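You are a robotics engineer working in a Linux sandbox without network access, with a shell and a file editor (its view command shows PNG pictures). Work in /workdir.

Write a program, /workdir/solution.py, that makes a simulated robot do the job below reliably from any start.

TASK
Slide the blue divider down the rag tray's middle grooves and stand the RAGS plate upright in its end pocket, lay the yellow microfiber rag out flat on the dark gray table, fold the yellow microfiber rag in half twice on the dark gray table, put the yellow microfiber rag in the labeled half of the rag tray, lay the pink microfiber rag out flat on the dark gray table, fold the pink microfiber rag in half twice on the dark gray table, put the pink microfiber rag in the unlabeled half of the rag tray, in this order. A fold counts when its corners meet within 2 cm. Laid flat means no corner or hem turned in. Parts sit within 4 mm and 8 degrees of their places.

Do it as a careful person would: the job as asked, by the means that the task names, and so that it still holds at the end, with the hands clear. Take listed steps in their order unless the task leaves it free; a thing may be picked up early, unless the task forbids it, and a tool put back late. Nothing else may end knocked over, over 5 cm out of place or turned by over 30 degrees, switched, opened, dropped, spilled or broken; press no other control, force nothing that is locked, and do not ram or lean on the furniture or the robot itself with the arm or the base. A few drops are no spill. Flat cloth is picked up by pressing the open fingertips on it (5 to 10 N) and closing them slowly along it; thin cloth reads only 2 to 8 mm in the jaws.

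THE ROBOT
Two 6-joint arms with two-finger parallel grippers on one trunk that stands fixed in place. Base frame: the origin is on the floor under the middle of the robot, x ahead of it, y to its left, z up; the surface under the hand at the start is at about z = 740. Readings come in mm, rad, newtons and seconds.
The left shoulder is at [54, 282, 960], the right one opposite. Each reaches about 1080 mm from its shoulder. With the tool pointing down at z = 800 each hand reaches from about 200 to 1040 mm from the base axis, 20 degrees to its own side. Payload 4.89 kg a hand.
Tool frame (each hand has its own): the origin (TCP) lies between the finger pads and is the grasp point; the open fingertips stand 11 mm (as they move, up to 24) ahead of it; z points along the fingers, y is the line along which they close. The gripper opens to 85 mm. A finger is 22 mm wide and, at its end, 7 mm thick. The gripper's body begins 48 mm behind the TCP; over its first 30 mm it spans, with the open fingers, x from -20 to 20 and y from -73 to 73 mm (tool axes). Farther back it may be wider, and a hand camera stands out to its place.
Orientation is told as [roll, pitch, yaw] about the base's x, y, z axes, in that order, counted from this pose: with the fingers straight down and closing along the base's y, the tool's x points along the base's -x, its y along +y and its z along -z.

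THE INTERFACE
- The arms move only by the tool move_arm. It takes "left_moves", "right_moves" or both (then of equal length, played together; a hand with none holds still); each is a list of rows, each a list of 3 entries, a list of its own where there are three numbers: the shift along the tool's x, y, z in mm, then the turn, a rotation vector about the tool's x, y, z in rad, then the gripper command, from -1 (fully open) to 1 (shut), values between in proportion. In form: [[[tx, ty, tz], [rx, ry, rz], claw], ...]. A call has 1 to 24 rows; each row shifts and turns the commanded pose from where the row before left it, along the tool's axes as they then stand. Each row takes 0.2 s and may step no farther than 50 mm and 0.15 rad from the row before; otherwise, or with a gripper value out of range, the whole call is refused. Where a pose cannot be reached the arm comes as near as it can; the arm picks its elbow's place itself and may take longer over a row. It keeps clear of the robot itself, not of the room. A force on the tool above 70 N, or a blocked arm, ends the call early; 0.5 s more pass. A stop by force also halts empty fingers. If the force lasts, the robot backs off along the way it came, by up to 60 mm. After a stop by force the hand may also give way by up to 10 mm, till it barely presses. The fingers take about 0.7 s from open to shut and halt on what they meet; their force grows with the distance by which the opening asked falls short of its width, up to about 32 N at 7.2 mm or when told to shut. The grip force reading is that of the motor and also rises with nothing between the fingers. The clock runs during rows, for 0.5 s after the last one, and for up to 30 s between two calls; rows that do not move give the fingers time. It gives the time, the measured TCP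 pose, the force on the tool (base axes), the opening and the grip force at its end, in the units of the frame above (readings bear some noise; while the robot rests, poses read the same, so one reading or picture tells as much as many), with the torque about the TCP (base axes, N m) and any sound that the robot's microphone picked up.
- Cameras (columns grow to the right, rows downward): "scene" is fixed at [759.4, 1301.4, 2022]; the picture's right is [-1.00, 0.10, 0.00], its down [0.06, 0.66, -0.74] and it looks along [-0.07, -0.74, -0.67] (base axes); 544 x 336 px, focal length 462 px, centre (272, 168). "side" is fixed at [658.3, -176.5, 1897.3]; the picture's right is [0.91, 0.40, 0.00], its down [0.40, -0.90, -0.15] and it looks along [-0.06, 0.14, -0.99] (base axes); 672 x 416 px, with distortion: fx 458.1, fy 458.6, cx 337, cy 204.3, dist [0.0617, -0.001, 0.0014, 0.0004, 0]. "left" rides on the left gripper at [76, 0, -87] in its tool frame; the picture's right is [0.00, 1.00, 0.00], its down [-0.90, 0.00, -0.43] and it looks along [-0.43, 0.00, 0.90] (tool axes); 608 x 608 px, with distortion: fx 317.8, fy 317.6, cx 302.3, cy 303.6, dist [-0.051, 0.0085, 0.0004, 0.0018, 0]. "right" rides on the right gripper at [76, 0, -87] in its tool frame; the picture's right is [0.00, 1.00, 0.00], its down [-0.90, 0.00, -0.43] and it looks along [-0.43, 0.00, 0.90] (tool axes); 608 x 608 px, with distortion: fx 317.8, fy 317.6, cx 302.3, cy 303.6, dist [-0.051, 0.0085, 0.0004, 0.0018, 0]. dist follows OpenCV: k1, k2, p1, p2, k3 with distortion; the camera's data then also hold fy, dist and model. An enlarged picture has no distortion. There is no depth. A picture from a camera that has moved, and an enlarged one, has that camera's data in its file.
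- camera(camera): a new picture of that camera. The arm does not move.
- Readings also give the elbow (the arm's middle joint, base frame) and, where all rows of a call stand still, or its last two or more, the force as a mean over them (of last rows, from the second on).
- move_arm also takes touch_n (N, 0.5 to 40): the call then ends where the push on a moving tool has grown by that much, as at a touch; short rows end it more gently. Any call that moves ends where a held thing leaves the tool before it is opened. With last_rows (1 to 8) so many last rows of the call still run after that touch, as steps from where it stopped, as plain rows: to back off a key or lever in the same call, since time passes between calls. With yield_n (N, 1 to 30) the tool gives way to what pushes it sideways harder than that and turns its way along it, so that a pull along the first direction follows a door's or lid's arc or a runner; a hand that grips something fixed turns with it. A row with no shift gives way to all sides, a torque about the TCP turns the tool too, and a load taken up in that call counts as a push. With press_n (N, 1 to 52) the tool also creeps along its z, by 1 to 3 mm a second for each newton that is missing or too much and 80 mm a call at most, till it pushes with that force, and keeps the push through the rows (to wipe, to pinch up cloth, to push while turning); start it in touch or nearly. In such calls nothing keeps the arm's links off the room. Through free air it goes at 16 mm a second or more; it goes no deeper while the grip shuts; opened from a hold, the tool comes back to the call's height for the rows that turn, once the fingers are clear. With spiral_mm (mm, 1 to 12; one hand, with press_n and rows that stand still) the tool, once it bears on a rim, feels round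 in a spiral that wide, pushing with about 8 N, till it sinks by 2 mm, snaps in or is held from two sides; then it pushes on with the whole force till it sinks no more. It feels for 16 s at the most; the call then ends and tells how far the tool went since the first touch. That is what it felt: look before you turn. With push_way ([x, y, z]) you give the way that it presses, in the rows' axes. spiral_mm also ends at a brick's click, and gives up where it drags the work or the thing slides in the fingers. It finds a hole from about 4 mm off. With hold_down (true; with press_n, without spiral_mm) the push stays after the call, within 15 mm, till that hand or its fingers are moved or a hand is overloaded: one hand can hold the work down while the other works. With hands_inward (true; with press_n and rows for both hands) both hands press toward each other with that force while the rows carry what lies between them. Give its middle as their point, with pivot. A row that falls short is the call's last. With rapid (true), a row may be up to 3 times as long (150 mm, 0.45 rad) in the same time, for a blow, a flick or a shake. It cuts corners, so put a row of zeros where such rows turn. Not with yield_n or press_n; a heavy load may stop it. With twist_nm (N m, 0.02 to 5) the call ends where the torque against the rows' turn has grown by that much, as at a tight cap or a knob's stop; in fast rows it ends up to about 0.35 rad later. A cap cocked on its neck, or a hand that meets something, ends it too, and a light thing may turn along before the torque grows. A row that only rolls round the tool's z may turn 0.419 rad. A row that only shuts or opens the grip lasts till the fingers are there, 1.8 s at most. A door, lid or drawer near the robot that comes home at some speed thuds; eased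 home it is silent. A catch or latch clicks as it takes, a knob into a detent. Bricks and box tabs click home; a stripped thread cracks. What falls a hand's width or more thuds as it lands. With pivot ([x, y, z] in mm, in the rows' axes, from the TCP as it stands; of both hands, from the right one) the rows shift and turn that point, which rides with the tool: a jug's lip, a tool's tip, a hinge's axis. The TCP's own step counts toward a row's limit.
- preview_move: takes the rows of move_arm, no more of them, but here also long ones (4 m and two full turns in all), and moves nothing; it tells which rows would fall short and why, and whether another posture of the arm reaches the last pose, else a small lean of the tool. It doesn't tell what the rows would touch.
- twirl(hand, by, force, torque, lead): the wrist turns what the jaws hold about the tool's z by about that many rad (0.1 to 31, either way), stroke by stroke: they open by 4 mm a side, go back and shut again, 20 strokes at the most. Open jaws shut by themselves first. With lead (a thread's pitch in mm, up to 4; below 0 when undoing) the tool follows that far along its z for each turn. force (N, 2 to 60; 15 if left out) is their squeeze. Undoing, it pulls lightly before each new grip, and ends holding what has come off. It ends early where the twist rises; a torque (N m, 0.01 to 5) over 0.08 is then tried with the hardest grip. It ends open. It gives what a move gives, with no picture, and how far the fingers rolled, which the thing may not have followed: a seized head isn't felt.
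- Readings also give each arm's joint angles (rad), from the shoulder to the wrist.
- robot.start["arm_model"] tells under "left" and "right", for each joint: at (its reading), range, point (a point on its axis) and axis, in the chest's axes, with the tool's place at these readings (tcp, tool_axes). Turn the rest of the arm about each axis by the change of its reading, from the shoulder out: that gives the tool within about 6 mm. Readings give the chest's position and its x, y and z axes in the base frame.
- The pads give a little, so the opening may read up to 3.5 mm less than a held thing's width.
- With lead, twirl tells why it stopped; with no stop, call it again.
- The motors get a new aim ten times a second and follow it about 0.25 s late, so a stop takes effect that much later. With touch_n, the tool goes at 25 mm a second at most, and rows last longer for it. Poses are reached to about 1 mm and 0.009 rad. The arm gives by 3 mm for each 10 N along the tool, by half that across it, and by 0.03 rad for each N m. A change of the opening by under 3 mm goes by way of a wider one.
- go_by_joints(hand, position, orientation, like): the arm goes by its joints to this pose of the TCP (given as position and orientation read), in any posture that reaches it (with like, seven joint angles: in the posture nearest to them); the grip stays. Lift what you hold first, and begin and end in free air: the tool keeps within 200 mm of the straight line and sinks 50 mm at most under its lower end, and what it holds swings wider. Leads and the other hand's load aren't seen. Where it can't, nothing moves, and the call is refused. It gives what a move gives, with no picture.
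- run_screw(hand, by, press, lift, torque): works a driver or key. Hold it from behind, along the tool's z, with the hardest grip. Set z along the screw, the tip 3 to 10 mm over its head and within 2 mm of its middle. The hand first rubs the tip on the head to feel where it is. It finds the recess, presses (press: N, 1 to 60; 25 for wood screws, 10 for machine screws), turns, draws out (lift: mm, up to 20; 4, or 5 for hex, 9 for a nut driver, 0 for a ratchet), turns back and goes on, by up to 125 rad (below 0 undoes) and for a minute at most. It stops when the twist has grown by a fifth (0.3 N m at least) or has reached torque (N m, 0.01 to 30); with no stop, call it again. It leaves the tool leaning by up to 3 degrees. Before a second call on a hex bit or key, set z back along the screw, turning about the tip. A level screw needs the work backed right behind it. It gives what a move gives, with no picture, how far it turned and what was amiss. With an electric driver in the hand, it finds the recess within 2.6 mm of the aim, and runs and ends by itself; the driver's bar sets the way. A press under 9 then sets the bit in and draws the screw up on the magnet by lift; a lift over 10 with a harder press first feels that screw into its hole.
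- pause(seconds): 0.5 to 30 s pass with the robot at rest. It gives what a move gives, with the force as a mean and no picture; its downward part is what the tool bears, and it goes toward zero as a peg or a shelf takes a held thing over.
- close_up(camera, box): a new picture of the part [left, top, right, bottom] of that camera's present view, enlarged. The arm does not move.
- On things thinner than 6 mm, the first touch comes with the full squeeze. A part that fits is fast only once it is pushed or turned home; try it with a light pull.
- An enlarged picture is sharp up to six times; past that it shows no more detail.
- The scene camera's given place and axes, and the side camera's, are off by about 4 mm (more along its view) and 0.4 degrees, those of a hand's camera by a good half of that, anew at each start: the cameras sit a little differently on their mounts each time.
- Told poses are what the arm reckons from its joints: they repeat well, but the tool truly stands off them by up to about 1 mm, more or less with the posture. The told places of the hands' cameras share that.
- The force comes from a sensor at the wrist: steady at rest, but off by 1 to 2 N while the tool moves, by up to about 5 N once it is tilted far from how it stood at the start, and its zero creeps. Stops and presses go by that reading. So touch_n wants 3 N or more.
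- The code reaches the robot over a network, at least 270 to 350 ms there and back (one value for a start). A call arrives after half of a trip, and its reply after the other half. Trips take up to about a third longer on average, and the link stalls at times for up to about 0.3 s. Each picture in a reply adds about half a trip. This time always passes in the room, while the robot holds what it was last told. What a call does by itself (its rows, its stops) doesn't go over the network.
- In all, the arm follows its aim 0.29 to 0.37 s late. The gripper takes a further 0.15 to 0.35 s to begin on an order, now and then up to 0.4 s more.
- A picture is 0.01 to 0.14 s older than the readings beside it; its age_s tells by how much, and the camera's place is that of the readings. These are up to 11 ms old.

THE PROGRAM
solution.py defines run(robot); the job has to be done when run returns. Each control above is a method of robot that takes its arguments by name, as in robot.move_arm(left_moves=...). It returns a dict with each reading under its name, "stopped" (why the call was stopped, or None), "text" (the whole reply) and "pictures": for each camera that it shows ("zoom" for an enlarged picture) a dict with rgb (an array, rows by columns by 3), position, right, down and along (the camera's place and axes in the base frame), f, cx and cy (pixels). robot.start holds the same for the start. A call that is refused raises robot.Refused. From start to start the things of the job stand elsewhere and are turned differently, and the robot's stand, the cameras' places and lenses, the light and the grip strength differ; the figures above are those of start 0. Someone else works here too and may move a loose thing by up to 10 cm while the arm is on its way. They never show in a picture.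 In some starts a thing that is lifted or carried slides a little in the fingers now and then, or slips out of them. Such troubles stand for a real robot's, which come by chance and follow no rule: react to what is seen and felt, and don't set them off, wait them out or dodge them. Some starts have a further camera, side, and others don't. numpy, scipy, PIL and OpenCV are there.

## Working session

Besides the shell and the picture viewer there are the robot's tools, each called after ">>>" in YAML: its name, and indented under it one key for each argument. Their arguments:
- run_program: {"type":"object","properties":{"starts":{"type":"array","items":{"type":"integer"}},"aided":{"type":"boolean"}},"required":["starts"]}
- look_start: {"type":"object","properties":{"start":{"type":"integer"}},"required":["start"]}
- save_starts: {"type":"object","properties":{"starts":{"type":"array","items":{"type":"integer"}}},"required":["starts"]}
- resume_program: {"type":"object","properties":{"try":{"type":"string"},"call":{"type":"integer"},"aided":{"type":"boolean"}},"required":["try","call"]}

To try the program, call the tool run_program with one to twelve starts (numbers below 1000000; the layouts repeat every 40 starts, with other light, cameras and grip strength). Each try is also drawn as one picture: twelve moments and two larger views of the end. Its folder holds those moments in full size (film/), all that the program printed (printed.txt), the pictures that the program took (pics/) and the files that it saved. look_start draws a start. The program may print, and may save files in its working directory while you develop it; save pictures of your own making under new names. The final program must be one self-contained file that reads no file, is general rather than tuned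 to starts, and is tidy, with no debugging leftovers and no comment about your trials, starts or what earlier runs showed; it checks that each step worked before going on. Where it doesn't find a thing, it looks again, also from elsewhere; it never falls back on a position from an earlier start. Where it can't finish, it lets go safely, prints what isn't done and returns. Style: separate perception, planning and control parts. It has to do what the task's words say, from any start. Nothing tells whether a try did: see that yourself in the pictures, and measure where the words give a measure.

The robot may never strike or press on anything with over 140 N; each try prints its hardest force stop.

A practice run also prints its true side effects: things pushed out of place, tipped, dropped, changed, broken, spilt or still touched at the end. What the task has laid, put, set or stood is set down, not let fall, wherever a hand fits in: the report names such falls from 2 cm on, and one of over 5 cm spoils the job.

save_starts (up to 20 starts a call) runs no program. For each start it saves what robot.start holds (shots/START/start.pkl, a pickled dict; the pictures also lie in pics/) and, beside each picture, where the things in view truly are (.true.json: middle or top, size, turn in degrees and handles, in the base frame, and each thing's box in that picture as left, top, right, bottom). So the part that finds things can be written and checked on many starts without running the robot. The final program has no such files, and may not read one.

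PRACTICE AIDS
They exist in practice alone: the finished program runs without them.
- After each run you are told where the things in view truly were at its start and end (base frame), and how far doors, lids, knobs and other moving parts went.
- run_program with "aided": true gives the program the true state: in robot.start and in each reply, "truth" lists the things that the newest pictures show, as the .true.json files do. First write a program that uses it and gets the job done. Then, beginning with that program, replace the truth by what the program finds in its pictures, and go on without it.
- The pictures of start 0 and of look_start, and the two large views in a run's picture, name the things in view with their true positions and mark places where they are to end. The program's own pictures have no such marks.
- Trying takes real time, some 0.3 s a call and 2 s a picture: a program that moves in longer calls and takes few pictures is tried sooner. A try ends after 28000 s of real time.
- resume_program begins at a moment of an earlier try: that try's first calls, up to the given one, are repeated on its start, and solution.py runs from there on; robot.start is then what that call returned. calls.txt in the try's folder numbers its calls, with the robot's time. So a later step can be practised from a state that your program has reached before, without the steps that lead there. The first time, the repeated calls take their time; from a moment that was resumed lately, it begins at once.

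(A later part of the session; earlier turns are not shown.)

```bash
cd /workdir && cat src/d0_part_plan.py src/d1_cloth_plan.py src/d2_fold_plan.py
```

```text
# ---------------------------------------------------------------- planning: looking, sliding and the flat parts

WIDE_VIEWS = [{h: Pose(np.array([x, SIDE[h] * y, 1180.0]), 0.0, AHEAD * 0.2) for h in HANDS}
              for x, y in ((560, 300), (620, 380), (500, 240))]


def held_at(hand, xy, height, yaw, lean=UPRIGHT, opening=0.0, rows=1):
    return reaching(hand, lambda more: tips_at(xy, height, yaw, lean + more, opening, rows))


def viewpoint(hand, target, distance, yaw=0.0):
    """The open hand that points at the target from this far, as upright as its reach allows."""
    return reaching(hand, lambda lean: Pose(target - Pose(None, yaw, lean).axes[:, 2] * distance, yaw, lean))


def overhead(hand, point, distance, yaw):
    """The viewpoint, at about this yaw, that has the camera over the point."""
    poses = [viewpoint(hand, point + at_height(direction(yaw + slew) * 76, 0), distance, yaw + slew)
             for slew in (0, 0.35, -0.35)]
    return next((pose for pose in poses if within_reach(hand, pose)), poses[0])


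def slanting_view(hand, point, way):
    """The open hand that looks at the point along this level way, at a low angle."""
    def pose(more):
        lean = more - way * 0.7
        return Pose(point - Pose(None, heading(way), lean).axes[:, 2] * 150, heading(way), lean)

    return reaching(hand, pose)


def crosswise(block):
    """The yaw across the block at which the camera is on the robot's side."""
    return min(wrap(block.angle + np.array([0.5, -0.5]) * np.pi), key=abs)


def lookouts(table):
    """Hands and viewpoints from which all of the table is seen."""
    for x, y in ((260, -330), (340, -30), (260, 330), (400, -400), (400, 330), (160, 30)):
        hand = "left" if y > 0 else "right"
        yield hand, viewpoint(hand, at_height([table.front + x, y], TABLE_Z), 400)


def standing_at(hand, xy, yaw, opening, splay=0.0):
    """Open fingertips that stand level just over the table; the wrist leans only across their closing line."""
    sideways = direction(yaw)
    lean = reaching(hand, lambda more: tips_at(xy, 70, yaw, sideways * splay + more, opening), sideways).lean
    return tips_at(xy, 6, yaw, lean, opening)


def both_ways(way):
    """The two yaws at which the fingers close along this way, the smaller first."""
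    return sorted(wrap(closing_along(way) + np.array([0, np.pi])), key=abs)


def slide_path(hand, places, swing, line):
    """Open fingertips, set down along this line, shift a thing to the second place, turn it and shift it on."""
    start, pivot, goal = places
    stops = ([(xy, 0) for xy in np.linspace(start, pivot, 3)]
             + [(pivot, twist) for twist in np.linspace(0, swing, 2 + int(abs(swing) / 0.4))[1:]] + [(goal, swing)])
    paths = [[standing_at(hand, xy, yaw + twist, 84) for xy, twist in stops] for yaw in both_ways(line)]
    return min((path for path in paths if followable(hand, path)), default=None,
               key=lambda path: abs(path[0].yaw + path[-1].yaw))


def shift_path(block, goal):
    """Open fingertips, set on the holder between its parts or on the tray's floor, take it to the goal."""
    if block.size is HOLDER_SIZE:
        spots, height, lines = [[0, 6, 0]], HOLDER_SIZE[2], [0]
    else:
        spots, height, lines = [[96, 0, 0], [-96, 0, 0]], 3, [0, np.pi / 2]
    spot = min(spots, key=lambda spot: norm(block.world(spot) - ARM_BASE["right"]))
    start, end = block.world(spot)[:2], goal.world(spot)[:2]
    for line in lines:
        path = slide_path("right", (start, end, end), wrap(goal.angle - block.angle), direction(block.angle + line))
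        if path:
            return [pose.raised(height) for pose in path]
    raise Trouble("it is too far away to be drawn nearer")


def grip_pose(part, block, flip=0.0):
    """The upright hand that holds the part by the middle of its top edge."""
    return Pose(at_height(block.middle, TABLE_Z + block.size[2] - part.grip + tip_reach(part.thickness)),
                block.angle + flip, UPRIGHT, 0.0)


def reach_shift(pose, block, others, table):
    """The least shift of the block over free table that brings the pose, which goes with it, well within reach."""
    if posture("right", pose).spare_reach > 15:
        return None
    nearer = unit(ARM_BASE["right"][:2] - pose.point[:2])
    for distance, slew in itertools.product(range(10, 200, 10), (0, 0.4, -0.4, 0.8, -0.8, 1.1, -1.1)):
        shift = turned(nearer, slew) * distance
        outline = block.shifted(shift).outline
        swept = hull(np.vstack([block.outline, outline]))
        if (posture("right", pose.but(point=pose.point + at_height(shift, 0))).spare_reach > 25
                and (abs(outline - table.middle) < table.half).all()
                and all(gap_between(swept, other.outline) > 4 for other in others)):
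            return shift
    raise Trouble("there is no room to draw it nearer")


def plan_flips(part, standing, goal):
    """Whether the hand is turned round where it takes the part and where it puts it. The plate's front ends outward."""
    options = []
    for flips in itertools.product((0.0, np.pi), repeat=2):
        poses = [unwound("right", grip_pose(part, block, flip)) for block, flip in zip((standing, goal), flips)]
        if all(within_reach("right", pose) for pose in poses):
            travel = abs(poses[0].yaw - poses[1].yaw) + 0.3 * abs(poses[0].yaw)
            options.append((part is PLATE and flips[0] != flips[1], travel, flips))
    if not options:
        raise Trouble(f"the hand doesn't reach the {part.name} upright")
    return min(options)[-1]


# ---------------------------------------------------------------- planning: gripping cloth

OVERHANG = 22.0
GRIP_INSET = 27.0
EDGE_OFFSET = np.array([36.0, 24.0])
CORNER_OFFSET = np.array([19.0, 19.0])


class Clamp(NamedTuple):
    """Cloth that juts out over the table's edge is taken from below and above, which leaves no crease.

    The fingers meet at `tips`, by `bite` within the hem. The wrist leans toward the robot by `slant` as they do,
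    and toward it by `last_slant` (below zero: away) where they let go; all along it leans left by `splay`."""
    tips: np.ndarray
    bite: float
    yaw: float
    splay: float
    slant: float
    last_slant: float

    @property
    def cost(self):
        """Splayed fingers wrinkle the cloth most."""
        return 2 * abs(self.splay) + (0.7 - self.slant) + 0.5 * (self.last_slant + 0.2)

    def pose(self, xy, height, slant, opening=0.0, rows=1):
        """The pose with the end of the near finger's pad over xy, at this height."""
        pose = Pose(np.zeros(3), *tipped(self.yaw, LEFT * self.splay, -AHEAD * slant), opening, rows)
        closing = np.array([np.cos(slant), 0, np.sin(slant)])
        return pose._replace(point=at_height(xy, TABLE_Z + height) + closing * opening / 2 - pose.tips)

    def path(self, layers):
        """The lower finger comes in deep, then rises with the drooping cloth on its pad."""
        under, top = -self.bite * np.cos(self.slant), 4 + 9 * abs(np.sin(self.splay))
        deep = max(under - 20, top + 3 + 4 * layers - 84 * np.sin(self.slant))
        rows = ((self.bite + 16, 30, 84, 1), (self.bite + 16, deep, 84, 1), (5, deep, 84, 1),
                (4 + self.bite * (1 - np.sin(self.slant)), max(under, deep + 8), 76, 3), (5, top - 2, 52, 3),
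                (0, top, 36 + 2 * layers, 1), (0, top, 2 + 2 * layers, 5), (0, top, 0, 2))
        return [self.pose(self.tips - AHEAD * out, height, self.slant, opening, count)
                for out, height, opening, count in rows]

    def turn_over(self, xy, sideways):
        """Lets go at xy of an end that has been drawn away from the robot: the near finger wipes it flat."""
        low, slant = 7 + 10 * abs(np.sin(self.splay)), self.last_slant
        level = max(slant, 0.0)
        rows = ((0, 7, slant, 0, 1), (0, 6, slant, 12, 2), (2, 3, level, 26, 2), (self.bite + 8, 0, level, 26, 4),
                (self.bite + 8, 60, level, 26, 1))
        return [self.pose(xy + (AHEAD + LEFT * sideways) * out, low + up, *how) for out, up, *how in rows]

    def slip_out(self, xy, layers):
        """Lets go at xy, over so many layers, of an end that points to the robot: the lower finger slips from under it."""
        low = 6 + 2 * layers + 9 * abs(np.sin(self.splay))
        held = self.pose(xy, low + 3, self.slant)
        rows = ((self.bite + 6, 0, 30, 6), (self.bite + 12, 2, 34, 1), (self.bite + 12, 60, 34, 1))
        return [held, held.but(opening=10)] + [self.pose(xy - AHEAD * back, low + up, self.slant, *how) for back, up, *how in rows]

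    def lift(self, length):
        """Peels the cloth off the table till this length of it hangs from the fingers."""
        return [self.pose(self.tips + AHEAD * 0.6 * length * (1 - np.cos(t)), 4 + length * np.sin(t),
                          self.slant * (1 - t / (np.pi / 2))) for t in np.linspace(0, np.pi / 2, 5)[1:]]


def clamp_choices(hand, tips, bite, blocks, then):
    """For each splay, the most level clamp that the arm can follow through.

    then(hand, clamp) gives the paths that come after it."""
    for splay in (0.0, 0.1 * SIDE[hand], -0.15, -0.3, -0.45, 0.8 * SIDE[hand]):
        for yaw in SIDE[hand] * np.array([-np.pi / 2, np.pi / 2]):
            clamps = (Clamp(tips, bite, yaw, splay, slant, 0.0) for slant in np.arange(0.7, 0.39, -0.05))
            first = next((c for c in clamps if followable(hand, c.path(1), blocks)), None)
            clamps = (first._replace(last_slant=slant) for slant in np.arange(-0.2, 0.45, 0.1) if first)
            clamp = next((c for c in clamps if followable(hand, c.path(1)[-1:] + sum(then(hand, c), []), blocks)), None)
            if clamp:
                yield clamp
                break


def plan_clamps(grips, blocks, then):
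    """A clamp for each hand's grip (tips, bite), such that the arms keep clear of each other; or None."""
    choices = [clamp_choices(hand, *grip, blocks, then) for hand, grip in grips.items()]
    for chosen in sorted(itertools.product(*choices), key=lambda pair: sum(clamp.cost for clamp in pair)):
        clamps = dict(zip(grips, chosen))
        paths = [[{h: pose} for pose in c.path(1) + sum(then(h, c), [])] for h, c in clamps.items()]
        if len(grips) == 1 or all(clearance({**a, **b}) > 8 for a, b in zip(*paths)):
            return clamps
    return None


def straightening(side, x, y, offset):
    """For each hand, how a fingertip moves a corner of the side till it faces the robot at this x: from, to, twist."""
    span = min(RAG_SIDE, len(side.points) + 40 * (side.first.trust + side.second.trust) - 6)
    moves = {}
    for hand, corner, inward in zip(HANDS, (side.first, side.second), side.inward):
        within = offset * [1, -SIDE[hand]]
        twist = wrap(heading(np.sign(within)) - heading(inward))
        moves[hand] = corner.point + turned(within, -twist), np.array([x, y + SIDE[hand] * span / 2]) + within, twist
    return moves


def plan_draw(moves, blocks):
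    """Paths for a fingertip of each hand that make these moves; or None."""
    options = []
    for hand in HANDS:
        start, goal, twist = moves[hand]
        paths = [[held_at(hand, start + (goal - start) * [share ** 2, share], 6, yaw - twist * (1 - share),
                          LEFT * SIDE[hand] * splay * (1 - share)) for share in (0, 0.35, 0.7, 1)]
                 for splay in (0.0, 0.2, 0.4) for yaw in (0.0, -SIDE[hand] * np.pi / 2, SIDE[hand] * np.pi / 2)]
        options.append([path for path in paths if followable(hand, path, blocks)])
    for pair in sorted(itertools.product(*options), key=lambda pair: sum(norm(path[0].lean) for path in pair)):
        rows = [[path[0].raised(70) for path in pair], *zip(*pair)]
        if all(clearance(dict(zip(HANDS, poses))) > 12 for poses in rows):
            return dict(zip(HANDS, pair))
    return None


def plan_brush(corner, inward, depth, blocks):
    """A hand and its path just over the cloth and out over a corner, which turns a flap back; or None."""
    for hand in HANDS if inward[1] < 0 else HANDS[::-1]:
        for yaw in both_ways(inward):
            path = [standing_at(hand, corner + inward * at, yaw, 0).raised(height - 6)
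                    for at, height in ((depth, 60), (depth, 4.5), (-14, 4), (-14, 60))]
            if followable(hand, path, blocks):
                return hand, path
    return None


# ---------------------------------------------------------------- planning: spreading, folding and stowing

DRAW = ((60.0, 320.0), (-30.0, 305.0), (-30.0, 225.0), (110.0, 115.0), (195.0, 35.0))
SPREAD_END = 294.0
FOLD_END = 284.0
STAGE = 35.0


def place_at_edge(table, blocks, size, then):
    """The y at the table's front edge with room of this size for a rag, where both hands clamp it most easily."""
    costs = {}
    for y in np.arange(10, table.left - 165, 20):
        room = rectangle(np.array([table.front + size[0] / 2, y]), 0, size[0], size[1] + 36)
        if y / 500 < min(costs.values(), default=np.inf) and all(gap_between(room, b.outline) > 0 for b in blocks):
            grips = {h: (np.array([table.front + 3, y + SIDE[h] * (size[1] / 2 - GRIP_INSET)]), OVERHANG + 3) for h in HANDS}
            clamps = plan_clamps(grips, blocks, then)
            if clamps:
                costs[y] = y / 500 + sum(clamp.cost for clamp in clamps.values())
    if not costs:
        raise Trouble("there is no room on the table to lay out a rag")
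    return min(costs, key=costs.get)


def work_places(table, blocks):
    """The middle of the place where rags are turned and spread, and the y at which one and two layers are folded."""
    spread_y = place_at_edge(table, blocks, (325, RAG_SIDE + 8),
                             lambda hand, clamp: spread_paths(hand, clamp, table.front, clamp.tips[1]))
    fold_y = {layers: place_at_edge(table, blocks, (305, RAG_SIDE / layers),
                                    lambda hand, clamp: fold_paths(clamp, table.front, layers))
              for layers in (1, 2)}
    return np.array([table.front + 175, spread_y]), fold_y


def best_side(view, way, liking=0.5):
    """The most trusted side of the rag, with some liking for those that face this way."""
    sides = view.sides()
    if not sides:
        raise Trouble("the rag shows no side")
    return max(sides, key=lambda side: side.trust + liking * side.outward @ way)


def hang_and_draw(clamp, front, y):
    """A rag is lifted till it hangs by its corners; then it is lowered before the table and drawn over its edge."""
    slants = [max(clamp.last_slant, 0) * share for share in (0.5, 0, 0, 0.5, 1)]
    path = [clamp.pose(np.array([front + x, y]), height, slant) for (x, height), slant in zip(DRAW, slants)]
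    return clamp.lift(120)[:2] + path[:1], path[1:]


def spread_paths(hand, clamp, front, y):
    """The ways to hang the rag up, to draw it onto the table and to let go."""
    hang, draw = hang_and_draw(clamp, front, y)
    release = clamp.turn_over(np.array([front + SPREAD_END, y]), 0.4 * SIDE[hand])
    return [hang, draw + release[:1], release[1:]]


def fold_insets(loose):
    """How far from the rag's sides each hand clamps it: clear of open corners, which a finger would turn in."""
    return {h: 33.0 if loose in (None, h) else 2 * GRIP_INSET - 33.0 for h in HANDS}


def fold_grips(near, far, front, insets):
    """For each hand, where it clamps the near end and how far that is from the hem. Corners come right one first."""
    width, grips = norm(far[1] - far[0]), {}
    for hand, share in (("left", 1 - insets["left"] / width), ("right", insets["right"] / width)):
        hem, goal = (right + (left - right) * share for right, left in (near, far))
        along = unit(goal - hem)
        bite = (front + 3 - hem[0]) / along[0]
        grips[hand] = hem + along * bite, bite
    return grips


def fold_ends(clamps, corners, loose):
    """Where the clamps let go, so that the held end comes to lie on the free end with these corners."""
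    hem, insets = unit(corners["left"] - corners["right"]), fold_insets(loose)
    middle = (corners["left"] + corners["right"]) / 2 + hem * (insets["right"] - insets["left"]) / 2
    if loose:
        middle = middle + hem * SIDE[loose] * 2.5 - across(hem) * 5.5
    half = norm(clamps["left"].tips - clamps["right"].tips) / 2
    return {h: middle + hem * SIDE[h] * half - across(hem) * clamp.bite for h, clamp in clamps.items()}


def free_end(clamp, front):
    """Where the rag's other end is expected, behind the clamp, when it has been drawn onto the table for a fold."""
    return np.array([front + FOLD_END + clamp.bite - RAG_SIDE, clamp.tips[1]])


def fold_paths(clamp, front, layers, end=None):
    """The ways to hang the rag up, to draw it onto the table and double it back most of the way, to lay the held
    end on the free one, and to let go. The middle of the pads ends over `end`."""
    hang, draw = hang_and_draw(clamp, front, clamp.tips[1])
    far, expected = np.array([front + FOLD_END, clamp.tips[1]]), free_end(clamp, front) + AHEAD * clamp.bite
    end = expected if end is None else end
    release = clamp.slip_out(end, layers)
    low = release[0].tips[2] - TABLE_Z

    def arc(share, slant):
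        xy = far + (expected - far) * share + (end - expected) * np.clip((share - 0.7) / 0.2, 0, 1)
        return clamp.pose(xy, low + 80 * np.sin(np.pi * share), slant)

    back = [arc(share, np.interp(share, [0, 0.6], [clamp.last_slant, 0])) for share in (0, 0.15, 0.3, 0.45, 0.58, 0.7)]
    lay = [arc(share, clamp.slant * part) for share, part in ((0.8, 0.45), (0.9, 0.9))]
    return [hang, draw + back, lay + release[:1], release[1:]]


def stow_paths(hand, clamp, middle, way, diagonal):
    """Lifts a folded rag by a corner, carries it and lays it along a diagonal of its half of the tray."""
    end, hang = middle + way * (diagonal / 2 - clamp.bite - 18), diagonal - clamp.bite
    yaw = clamp.yaw + heading(-way)

    def pose(back, height, slant=0.0, opening=0.0, rows=1):
        return held_at(hand, end - way * back, height, yaw, way * slant, opening, rows)

    lift = clamp.lift(hang)
    return [lift + [lift[-1].raised(85), pose(hang - 10, hang + 85), pose(hang - 10, hang + 15)],
            [pose(hang - 35, hang - 2), pose(0.55 * hang, 0.72 * hang, 0.15), pose(0.22 * hang, 0.38 * hang, 0.2),
             pose(0, 19, 0.2)],
            [pose(0, 19, 0.2, 18, 3), pose(0, 19, 0.2, 18), pose(-2, 64, 0.15, 18, 5), pose(-2, 115, 0, 18)]]
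```

```bash
cd /workdir && cat src/e1_arms.py src/e2_scene.py src/f0_part_ctl.py
```

```text
# ---------------------------------------------------------------- control: the arms

def each(things, pick):
    return {h: pick(thing) for h, thing in things.items()}


class Arms:
    """Plays paths of poses on the robot and keeps its newest readings."""

    def __init__(self, robot):
        self.robot = robot
        self.reading = robot.start
        self.fixes = {h: np.zeros(6) for h in HANDS}
        self.loaded = set()
        self.asked = {h: 0.0 if self.width(h) < 12 else min(85.0, self.width(h)) for h in HANDS}

    def width(self, hand):
        return self.reading[hand + "_gripper_width"]

    def force(self, hand):
        return np.array(self.reading[hand + "_ft_force"])

    def pose(self, hand):
        axes = Rotation.from_euler("xyz", self.reading[hand + "_orientation"]).as_matrix() @ TOOL_DOWN
        point = np.array(self.reading[hand + "_position"], float)
        return unwound(hand, Pose(point, *yaw_and_lean(axes), self.asked[hand]))

    def aim(self, hand):
        """The commanded pose: the measured one, less what the arm gives to a load."""
        pose, force = self.pose(hand), self.force(hand)
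        if norm(force) < 4:
            return pose
        return pose.but(point=pose.point - pose.axes @ ([0.15, 0.15, 0.3] * (force @ pose.axes)))

    def aims(self):
        return {h: self.aim(h) for h in HANDS}

    @staticmethod
    def _rows(hands, poses):
        return {h + "_moves": [
            [((b[h].point - a[h].point) @ a[h].axes).tolist(),
             Rotation.from_matrix(a[h].axes.T @ b[h].axes).as_rotvec().tolist(),
             float(np.clip(1 - b[h].opening / 42.5, -1, 1))] for a, b in zip(poses, poses[1:])] for h in hands}

    def move(self, paths, speed=220, **options):
        """Plays the paths. Returns None if they were played to their ends, else what ended them."""
        rapid = {"rapid": True} if speed > 240 else {}
        starts = self.aims()
        poses = [starts, *steps(starts, paths, speed / 5, 0.33 if rapid else 0.135)]
        for first in range(0, len(poses) - 1, 24):
            part = poses[first:first + 25]
            self.reading = self.robot.move_arm(**self._rows(paths, part), **rapid, **options)
            why = self.reading["stopped"] or "".join(re.findall(r".*out of reach.*", self.reading["text"]))
            row = re.search(r"row (\d+)", why)
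            last = part[min(int(row[1]), len(part) - 1)] if row else part[-1]
            self.asked.update({h: last[h].opening for h in paths})
            dev.moved(self, paths, len(part) - 1, why, options)  #dev
            if why:
                return why
        return None

    def look(self, hand, box=None):
        if box is None:
            data = self.robot.camera(camera=hand)["pictures"][hand]
        else:
            data = self.robot.close_up(camera=hand, box=[int(round(b)) for b in box])["pictures"]["zoom"]
        return Picture(data).corrected(self.fixes.get(hand, np.zeros(6)))

    def must(self, paths, **options):
        why = self.move(paths, **options)
        if why:
            raise Trouble(why)

    def rise(self, hands, by):
        """Lifts empty hands off what they touch."""
        goals = {h: [self.aim(h).raised(by)] for h in hands}
        if "left the tool" in (self.move(goals) or ""):
            self.move(goals)

    def go(self, goals, still=()):
        """Takes the hands to their goals through free air. One with no goal goes to rest, unless it is to be still."""
        starts = self.aims()
        goals = {h: goals.get(h) or rest_pose(h, goals.values()) for h in HANDS if h not in still}
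        goals.update({h: goals[h].but(opening=0.0) for h in self.loaded})
        for paths in ways_through_air(starts, goals):
            if passable(starts, paths):
                return self.must(paths, speed=220 if self.loaded else 420)
        raise Trouble("no clear way for the arms")

    def look_from(self, hand, pose):
        self.go({hand: pose})
        return self.look(hand)

    def drag(self, paths, speed, force=6):
        """Sets fingertips on a thing and moves it along with them."""
        self.go(each(paths, lambda p: p[0].raised(70)))
        self.must(each(paths, lambda p: p[:1]))
        self.must(each(paths, lambda p: [p[0].but(rows=5)]), press_n=force)
        sunk = {h: self.aim(h).point[2] - path[0].point[2] for h, path in paths.items()}
        self.move({h: [pose.raised(sunk[h]) for pose in path[1:]] for h, path in paths.items()}, speed, press_n=force)

    def rub(self, paths, speed=130, force=6):
        """Drags a thing and lifts the fingertips off it."""
        self.drag(paths, speed, force)
        self.rise(paths, 70)


# ---------------------------------------------------------------- control: looking round

def retried(step, times=3):
    """Runs step(attempt) till it ends without trouble."""
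    for attempt in range(times):
        try:
            return step(attempt)
        except Trouble as trouble:
            dev.note('RETRY', step.__name__, trouble); dev.result('RETRY', step.__name__, trouble)  #dev
            if attempt == times - 1:
                raise


class Scene:
    """Finds the things on the table with the hands' cameras and keeps where they were last seen."""

    def __init__(self, arms):
        self.arms = arms
        self.table = self.tray = self.holder = None
        self.spot = self.fold_y = None
        self.dragged = {"holder": np.zeros(2), "tray": np.zeros(2)}

    @property
    def blocks(self):
        return [self.tray, self.holder, self.table.wall]

    def half_middle(self, labeled):
        return self.tray.world([95 if labeled else -95, 0, 0])[:2]

    def survey(self, attempt):
        """Finds the table, the tray and the holder, and how the cameras truly sit on the hands."""
        arms = self.arms
        arms.go(WIDE_VIEWS[attempt])
        wide = {h: arms.look(h) for h in HANDS}
        front = table_edge(wide["right"], AHEAD, (280, 700), (-300, 0))
        self.table = Table(front, table_edge(wide["left"], LEFT, (400, 850), (front + 20, front + 260)))
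        self.tray = self.search(brightness, TRAY_SIZE, 0.5, self.see_tray, [wide["right"]])
        self.calibrate_on_tray()
        self.calibrate_on_edge()
        self.holder = self.search(woodiness, HOLDER_SIZE, 0.28, self.see_holder, [wide["right"], wide["left"]])

    def pictures(self):
        return (self.arms.look_from(hand, pose) for hand, pose in lookouts(self.table))

    def search(self, feature, size, least, see, taken=()):
        """Searches the table for a block till see(block) finds it there from close by."""
        for picture in itertools.chain(taken, self.pictures()):
            block, score = search_block(picture, feature, size, self.table.middle, self.table.half)
            dev.note('search', size, block.middle, round(score, 2))  #dev
            block = see(block) if score > least else None
            if block:
                return block
        raise Trouble("a thing is not to be found on the table")

    def see_tray(self, tray):
        picture = self.arms.look_from("right", overhead("right", tray.world([0, 0, 0]), 290, crosswise(tray)))
        found, score = search_block(picture, brightness, TRAY_SIZE, tray.middle, 320)
        return measure_block(picture, brightness, found.facing(tray.angle), 3.5) if score > 0.4 else None

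    def see_holder(self, holder):
        """The holder, with the divider at its back. Once the divider is out, it is taken to face as before."""
        for _ in range(3):
            picture = self.arms.look_from("right", overhead("right", holder.world([0, 0, 0]), 190, crosswise(holder)))
            before = holder
            holder, score = search_block(picture, woodiness, HOLDER_SIZE, holder.middle, 240)
            dev.keep('holder'); dev.note('holder', holder.middle, round(np.degrees(holder.angle), 1), round(score, 2), divider_contrast(picture, holder), divider_contrast(picture, holder.reversed()))  #dev
            if score > 0.38 and norm(holder.middle - before.middle) < 30:
                if self.holder:
                    return holder.facing(self.holder.angle)
                return max(holder, holder.reversed(), key=lambda block: divider_contrast(picture, block))
        return None

    def find_tray(self):
        tray = self.see_tray(self.tray) or self.search(brightness, TRAY_SIZE, 0.5, self.see_tray)
        self.tray = tray.facing(self.tray.angle)
        return self.tray

    def find_holder(self):
        self.holder = self.see_holder(self.holder) or self.search(woodiness, HOLDER_SIZE, 0.28, self.see_holder)
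        return self.holder

    def drag(self, name, by):
        """Drags the tray or the holder over the table and keeps count of how far it has come."""
        find = self.find_tray if name == "tray" else self.find_holder
        block = find()
        self.arms.rub({"right": shift_path(block, block.shifted(by))}, 60, 12)
        self.dragged[name] = self.dragged[name] + find().middle - block.middle

    def put_back(self, _attempt):
        """Takes what has been drawn nearer back to where it stood."""
        for name in self.dragged:
            if norm(self.dragged[name]) > 25:
                self.drag(name, -self.dragged[name])
                dev.result('back', name, self.dragged[name])  #dev
            if norm(self.dragged[name]) > 25:
                raise Trouble(f"the {name} is not back in its place")

    def calibrate_on_tray(self):
        """Views of the tray from opposite sides tell the right camera's fix and the end that has the pocket."""
        arms, tray = self.arms, self.tray
        arms.fixes["right"] = np.zeros(6)
        views = ((0, 200, 0), (135, 260, 0), (-135, 260, np.pi), (0, 200, np.pi))
        pictures = [arms.look_from("right", overhead("right", tray.world([along, 0, 0]), distance, crosswise(tray) + flip))
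                    for along, distance, flip in views]
        found = camera_fix(pictures, tray)
        if found is None:
            raise Trouble("the views of the tray disagree")
        fix, tray = found
        dev.note('fix', fix[:3], np.degrees(fix[3:]) * 10)  #dev
        arms.fixes["right"] = fix
        ends = [(pocket_contrast(picture.corrected(fix), block), block)
                for picture, block in zip(pictures[1:], (tray, tray.reversed()))]
        dev.note('pocket', [round(float(e[0]), 2) for e in ends])  #dev
        self.tray = max(ends, key=lambda end: end[0])[1]

    def calibrate_on_edge(self):
        """The right camera measures the table's front edge, and the left one is set to see it there too."""
        arms, front = self.arms, self.table.front
        arms.fixes["left"] = np.zeros(6)
        arms.go({h: viewpoint(h, at_height([front + 100, y], TABLE_Z), distance)
                 for h, y, distance in (("left", 200, 305), ("right", -90, 200))})
        pictures = {h: arms.look(h) for h in HANDS}
        edges = {h: table_edge(pictures[h], AHEAD, (front - 25, front + 25), (-60, 140)) for h in HANDS}
        arms.fixes["left"][:3] = pictures["left"].axes[:, 0] * (edges["right"] - edges["left"])
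        self.table = self.table._replace(front=edges["right"])
        dev.note('edge', round(front, 1), {h: round(e, 1) for h, e in edges.items()}, round(self.table.left))  #dev

    def choose_work_places(self):
        self.spot, self.fold_y = work_places(self.table, self.blocks)

    def find_rag(self, colour):
        """The middle of the rag, wherever it lies on the table."""
        for hand, pose in sorted(lookouts(self.table), key=lambda lookout: lookout[0]):
            outline = rag_outline(self.arms.look_from(hand, pose), colour, self.table.middle, self.table.half + 30, 2.0)
            if outline is not None:
                return (outline.min(0) + outline.max(0)) / 2
        raise Trouble(f"the {colour} rag is not on the table")


# ---------------------------------------------------------------- control: the flat parts

CARRY_Z = 885.0
NUDGES = ((0, 0), (0, 0), (0.8, 0), (-0.8, 0), (0, 0.7), (0, -0.7))


class PartWork:
    """The right hand's work of taking a part from the holder to its place on the tray."""

    def __init__(self, arms, scene, part):
        self.arms, self.scene, self.part = arms, scene, part
        self.flip = self.offset = 0.0

    def draw_nearer(self):
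        """Shifts the tray and the holder, if the upright hand doesn't reach the part's places in them."""
        scene, part = self.scene, self.part
        for _ in range(4):
            tray, holder = scene.tray, scene.holder
            for_tray = reach_shift(grip_pose(part, part.seated(tray)).raised(50), tray, [holder], scene.table)
            for_holder = reach_shift(grip_pose(part, part.standing(holder)).raised(30), holder, [tray], scene.table)
            dev.note('nearer', for_tray, for_holder)  #dev
            if for_tray is not None:
                scene.drag("tray", for_tray)
            elif for_holder is not None:
                scene.drag("holder", for_holder)
            else:
                return
        raise Trouble("the tray or the holder stays out of reach")

    def holds(self):
        return "right" in self.arms.loaded and self.arms.width("right") > 1

    def grasp(self, expected):
        """Measures the upright part where it is expected, grips it and lifts it. False if it isn't there."""
        arms, part = self.arms, self.part
        flip, self.flip = plan_flips(part, expected, part.seated(self.scene.tray))
        over = expected.world([0, 0, expected.size[2]]) - at_height(direction(expected.angle + flip) * (part.length - 70) / 2, 0)
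        picture = arms.look_from("right", overhead("right", over, 110, expected.angle + flip))
        standing = measure_block(picture, part.feature, expected)
        dev.keep('see_' + part.name); dev.note('standing', standing and (standing.middle, round(np.degrees(standing.angle), 2), standing.middle - expected.middle))  #dev
        if standing is None:
            return False
        grip = grip_pose(part, standing, flip)
        arms.must({"right": [aloft("right", grip.but(opening=26), grip.point[2] + part.grip + 12)]})
        arms.must({"right": [grip.but(opening=26, rows=2)]})
        arms.must({"right": [grip.but(opening=10), grip.but(rows=2)]})
        if abs(arms.width("right") - part.thickness) > 2.5:
            self.let_go()
            return False
        arms.loaded.add("right")
        self.offset = (grip.point - arms.pose("right").point) @ grip.axes[:, 0]
        arms.look("right"); dev.keep('gripped'); dev.note('offset', round(self.offset, 2))  #dev
        arms.must({"right": [grip.raised(28).but(rows=4), aloft("right", grip, CARRY_Z)]}, speed=150)
        return True

    def take_from_holder(self):
        for _ in range(3):
            self.draw_nearer()
            if self.grasp(self.part.standing(self.scene.holder)):
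                return True
            self.scene.find_holder()
        return False

    def lower(self, pose, by):
        """Lowers the part from this far above the pose till it touches. Returns by how much it stays above."""
        self.arms.must({"right": [pose.raised(by)]})
        self.arms.move({"right": [pose.raised(-6).but(rows=int(by / 1.6))]}, touch_n=3.5)
        if not self.holds():
            raise Trouble(f"the {self.part.name} has slipped out of the fingers")
        now = self.arms.pose("right"); dev.note('  ended', ((now.point - pose.point) @ pose.axes * 10).round(), round(wrap(now.yaw - pose.yaw) * 1e3), now.lean * 1e3, self.arms.reading['right_moment'])  #dev
        return self.arms.pose("right").point[2] - pose.point[2]

    def let_go(self):
        pose = self.arms.aim("right")
        self.arms.loaded.clear()
        self.arms.move({"right": [pose.but(opening=14), pose.but(opening=24)]})
        self.arms.rise(["right"], 50)

    def stand_in_tray(self):
        """Stands the part on its edge on the tray's floor and lets go. Returns it as it stands."""
        part = self.part
        self.scene.find_tray()
        tray = self.scene.tray
        standing = part.upright(tray.world([0 if part is DIVIDER else 95, 0, 0]), tray.angle, 3 + PART_HEIGHT)
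        pose = grip_pose(part, standing, plan_flips(part, standing, standing)[0])
        self.arms.go({"right": aloft("right", pose, CARRY_Z)})
        self.lower(pose, 40)
        self.let_go()
        return standing

    def aim(self):
        """Holds the part over its place and measures the tray. Returns the pose in which the part is seated."""
        arms, scene, part = self.arms, self.scene, self.part
        for _ in range(4):
            seated = part.seated(scene.tray)
            inward = -direction(scene.tray.angle) * (0 if part is DIVIDER else 18)
            picture = arms.look_from("right", aloft("right", grip_pose(part, seated, self.flip), CARRY_Z, inward))
            tray = measure_block(picture, brightness, scene.tray)
            dev.keep('hover'); dev.note('tray', tray and (tray.middle - scene.tray.middle, round(np.degrees(tray.angle - scene.tray.angle), 2)))  #dev
            if tray and norm(part.seated(tray).middle - seated.middle) < 6:
                scene.tray = tray
                seat = grip_pose(part, part.seated(tray), self.flip)
                return seat.but(point=seat.point - seat.axes[:, 0] * self.offset)
            scene.find_tray()
        raise Trouble("the tray can't be measured")

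    def is_seated(self):
        """Seen from the side, against the tray's white floor, the top edge tells both place and height."""
        scene, part = self.scene, self.part
        seated = part.seated(scene.tray)
        views = [viewpoint("right", seated.world([0, 0, seated.size[2]]), 110, scene.tray.angle + np.pi + slew)
                 for slew in (0, 0.3, -0.3)]
        picture = self.arms.look_from("right", max(views, key=lambda pose: within_reach("right", pose)))
        scene.tray = measure_block(picture, brightness, scene.tray) or scene.tray
        seated = part.seated(scene.tray)
        seen = measure_block(picture, part.feature, seated)
        dev.keep('seated'); dev.result(part.name, 'seen', seen and (turned(seen.middle - seated.middle, -seated.angle), round(np.degrees(seen.angle - seated.angle), 1)))  #dev
        return seen is not None and norm(seen.middle - seated.middle) < 2.5 and abs(seen.angle - seated.angle) < 0.05

    def install(self, attempt):
        """One try; a later one begins with the part in the hand, or wherever it has got to."""
        arms, part = self.arms, self.part
        if self.holds():
            if not self.grasp(self.stand_in_tray()):
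                raise Trouble(f"the {part.name} has fallen over")
        else:
            arms.loaded.clear()
            if not self.take_from_holder():
                raise Trouble(f"the {part.name} is not in its holder")
        seat = self.aim()
        nudge = NUDGES[attempt % len(NUDGES)]
        short = self.lower(seat.but(point=seat.point + seat.axes[:, :2] @ nudge), 64 + PART_HEIGHT - part.seat_top)
        dev.result(part.name, nudge, 'short', round(short, 1))  #dev
        if short > 12:
            arms.look("right"); dev.keep('stuck')  #dev
            arms.must({"right": [aloft("right", seat, CARRY_Z)]}, speed=100)
            raise Trouble(f"the {part.name} catches on an edge")
        self.let_go()
        if not self.is_seated():
            raise Trouble(f"the {part.name} doesn't sit in its place")

    def fit(self):
        try:
            retried(self.install, len(NUDGES))
        finally:
            if self.holds():
                self.stand_in_tray()
```

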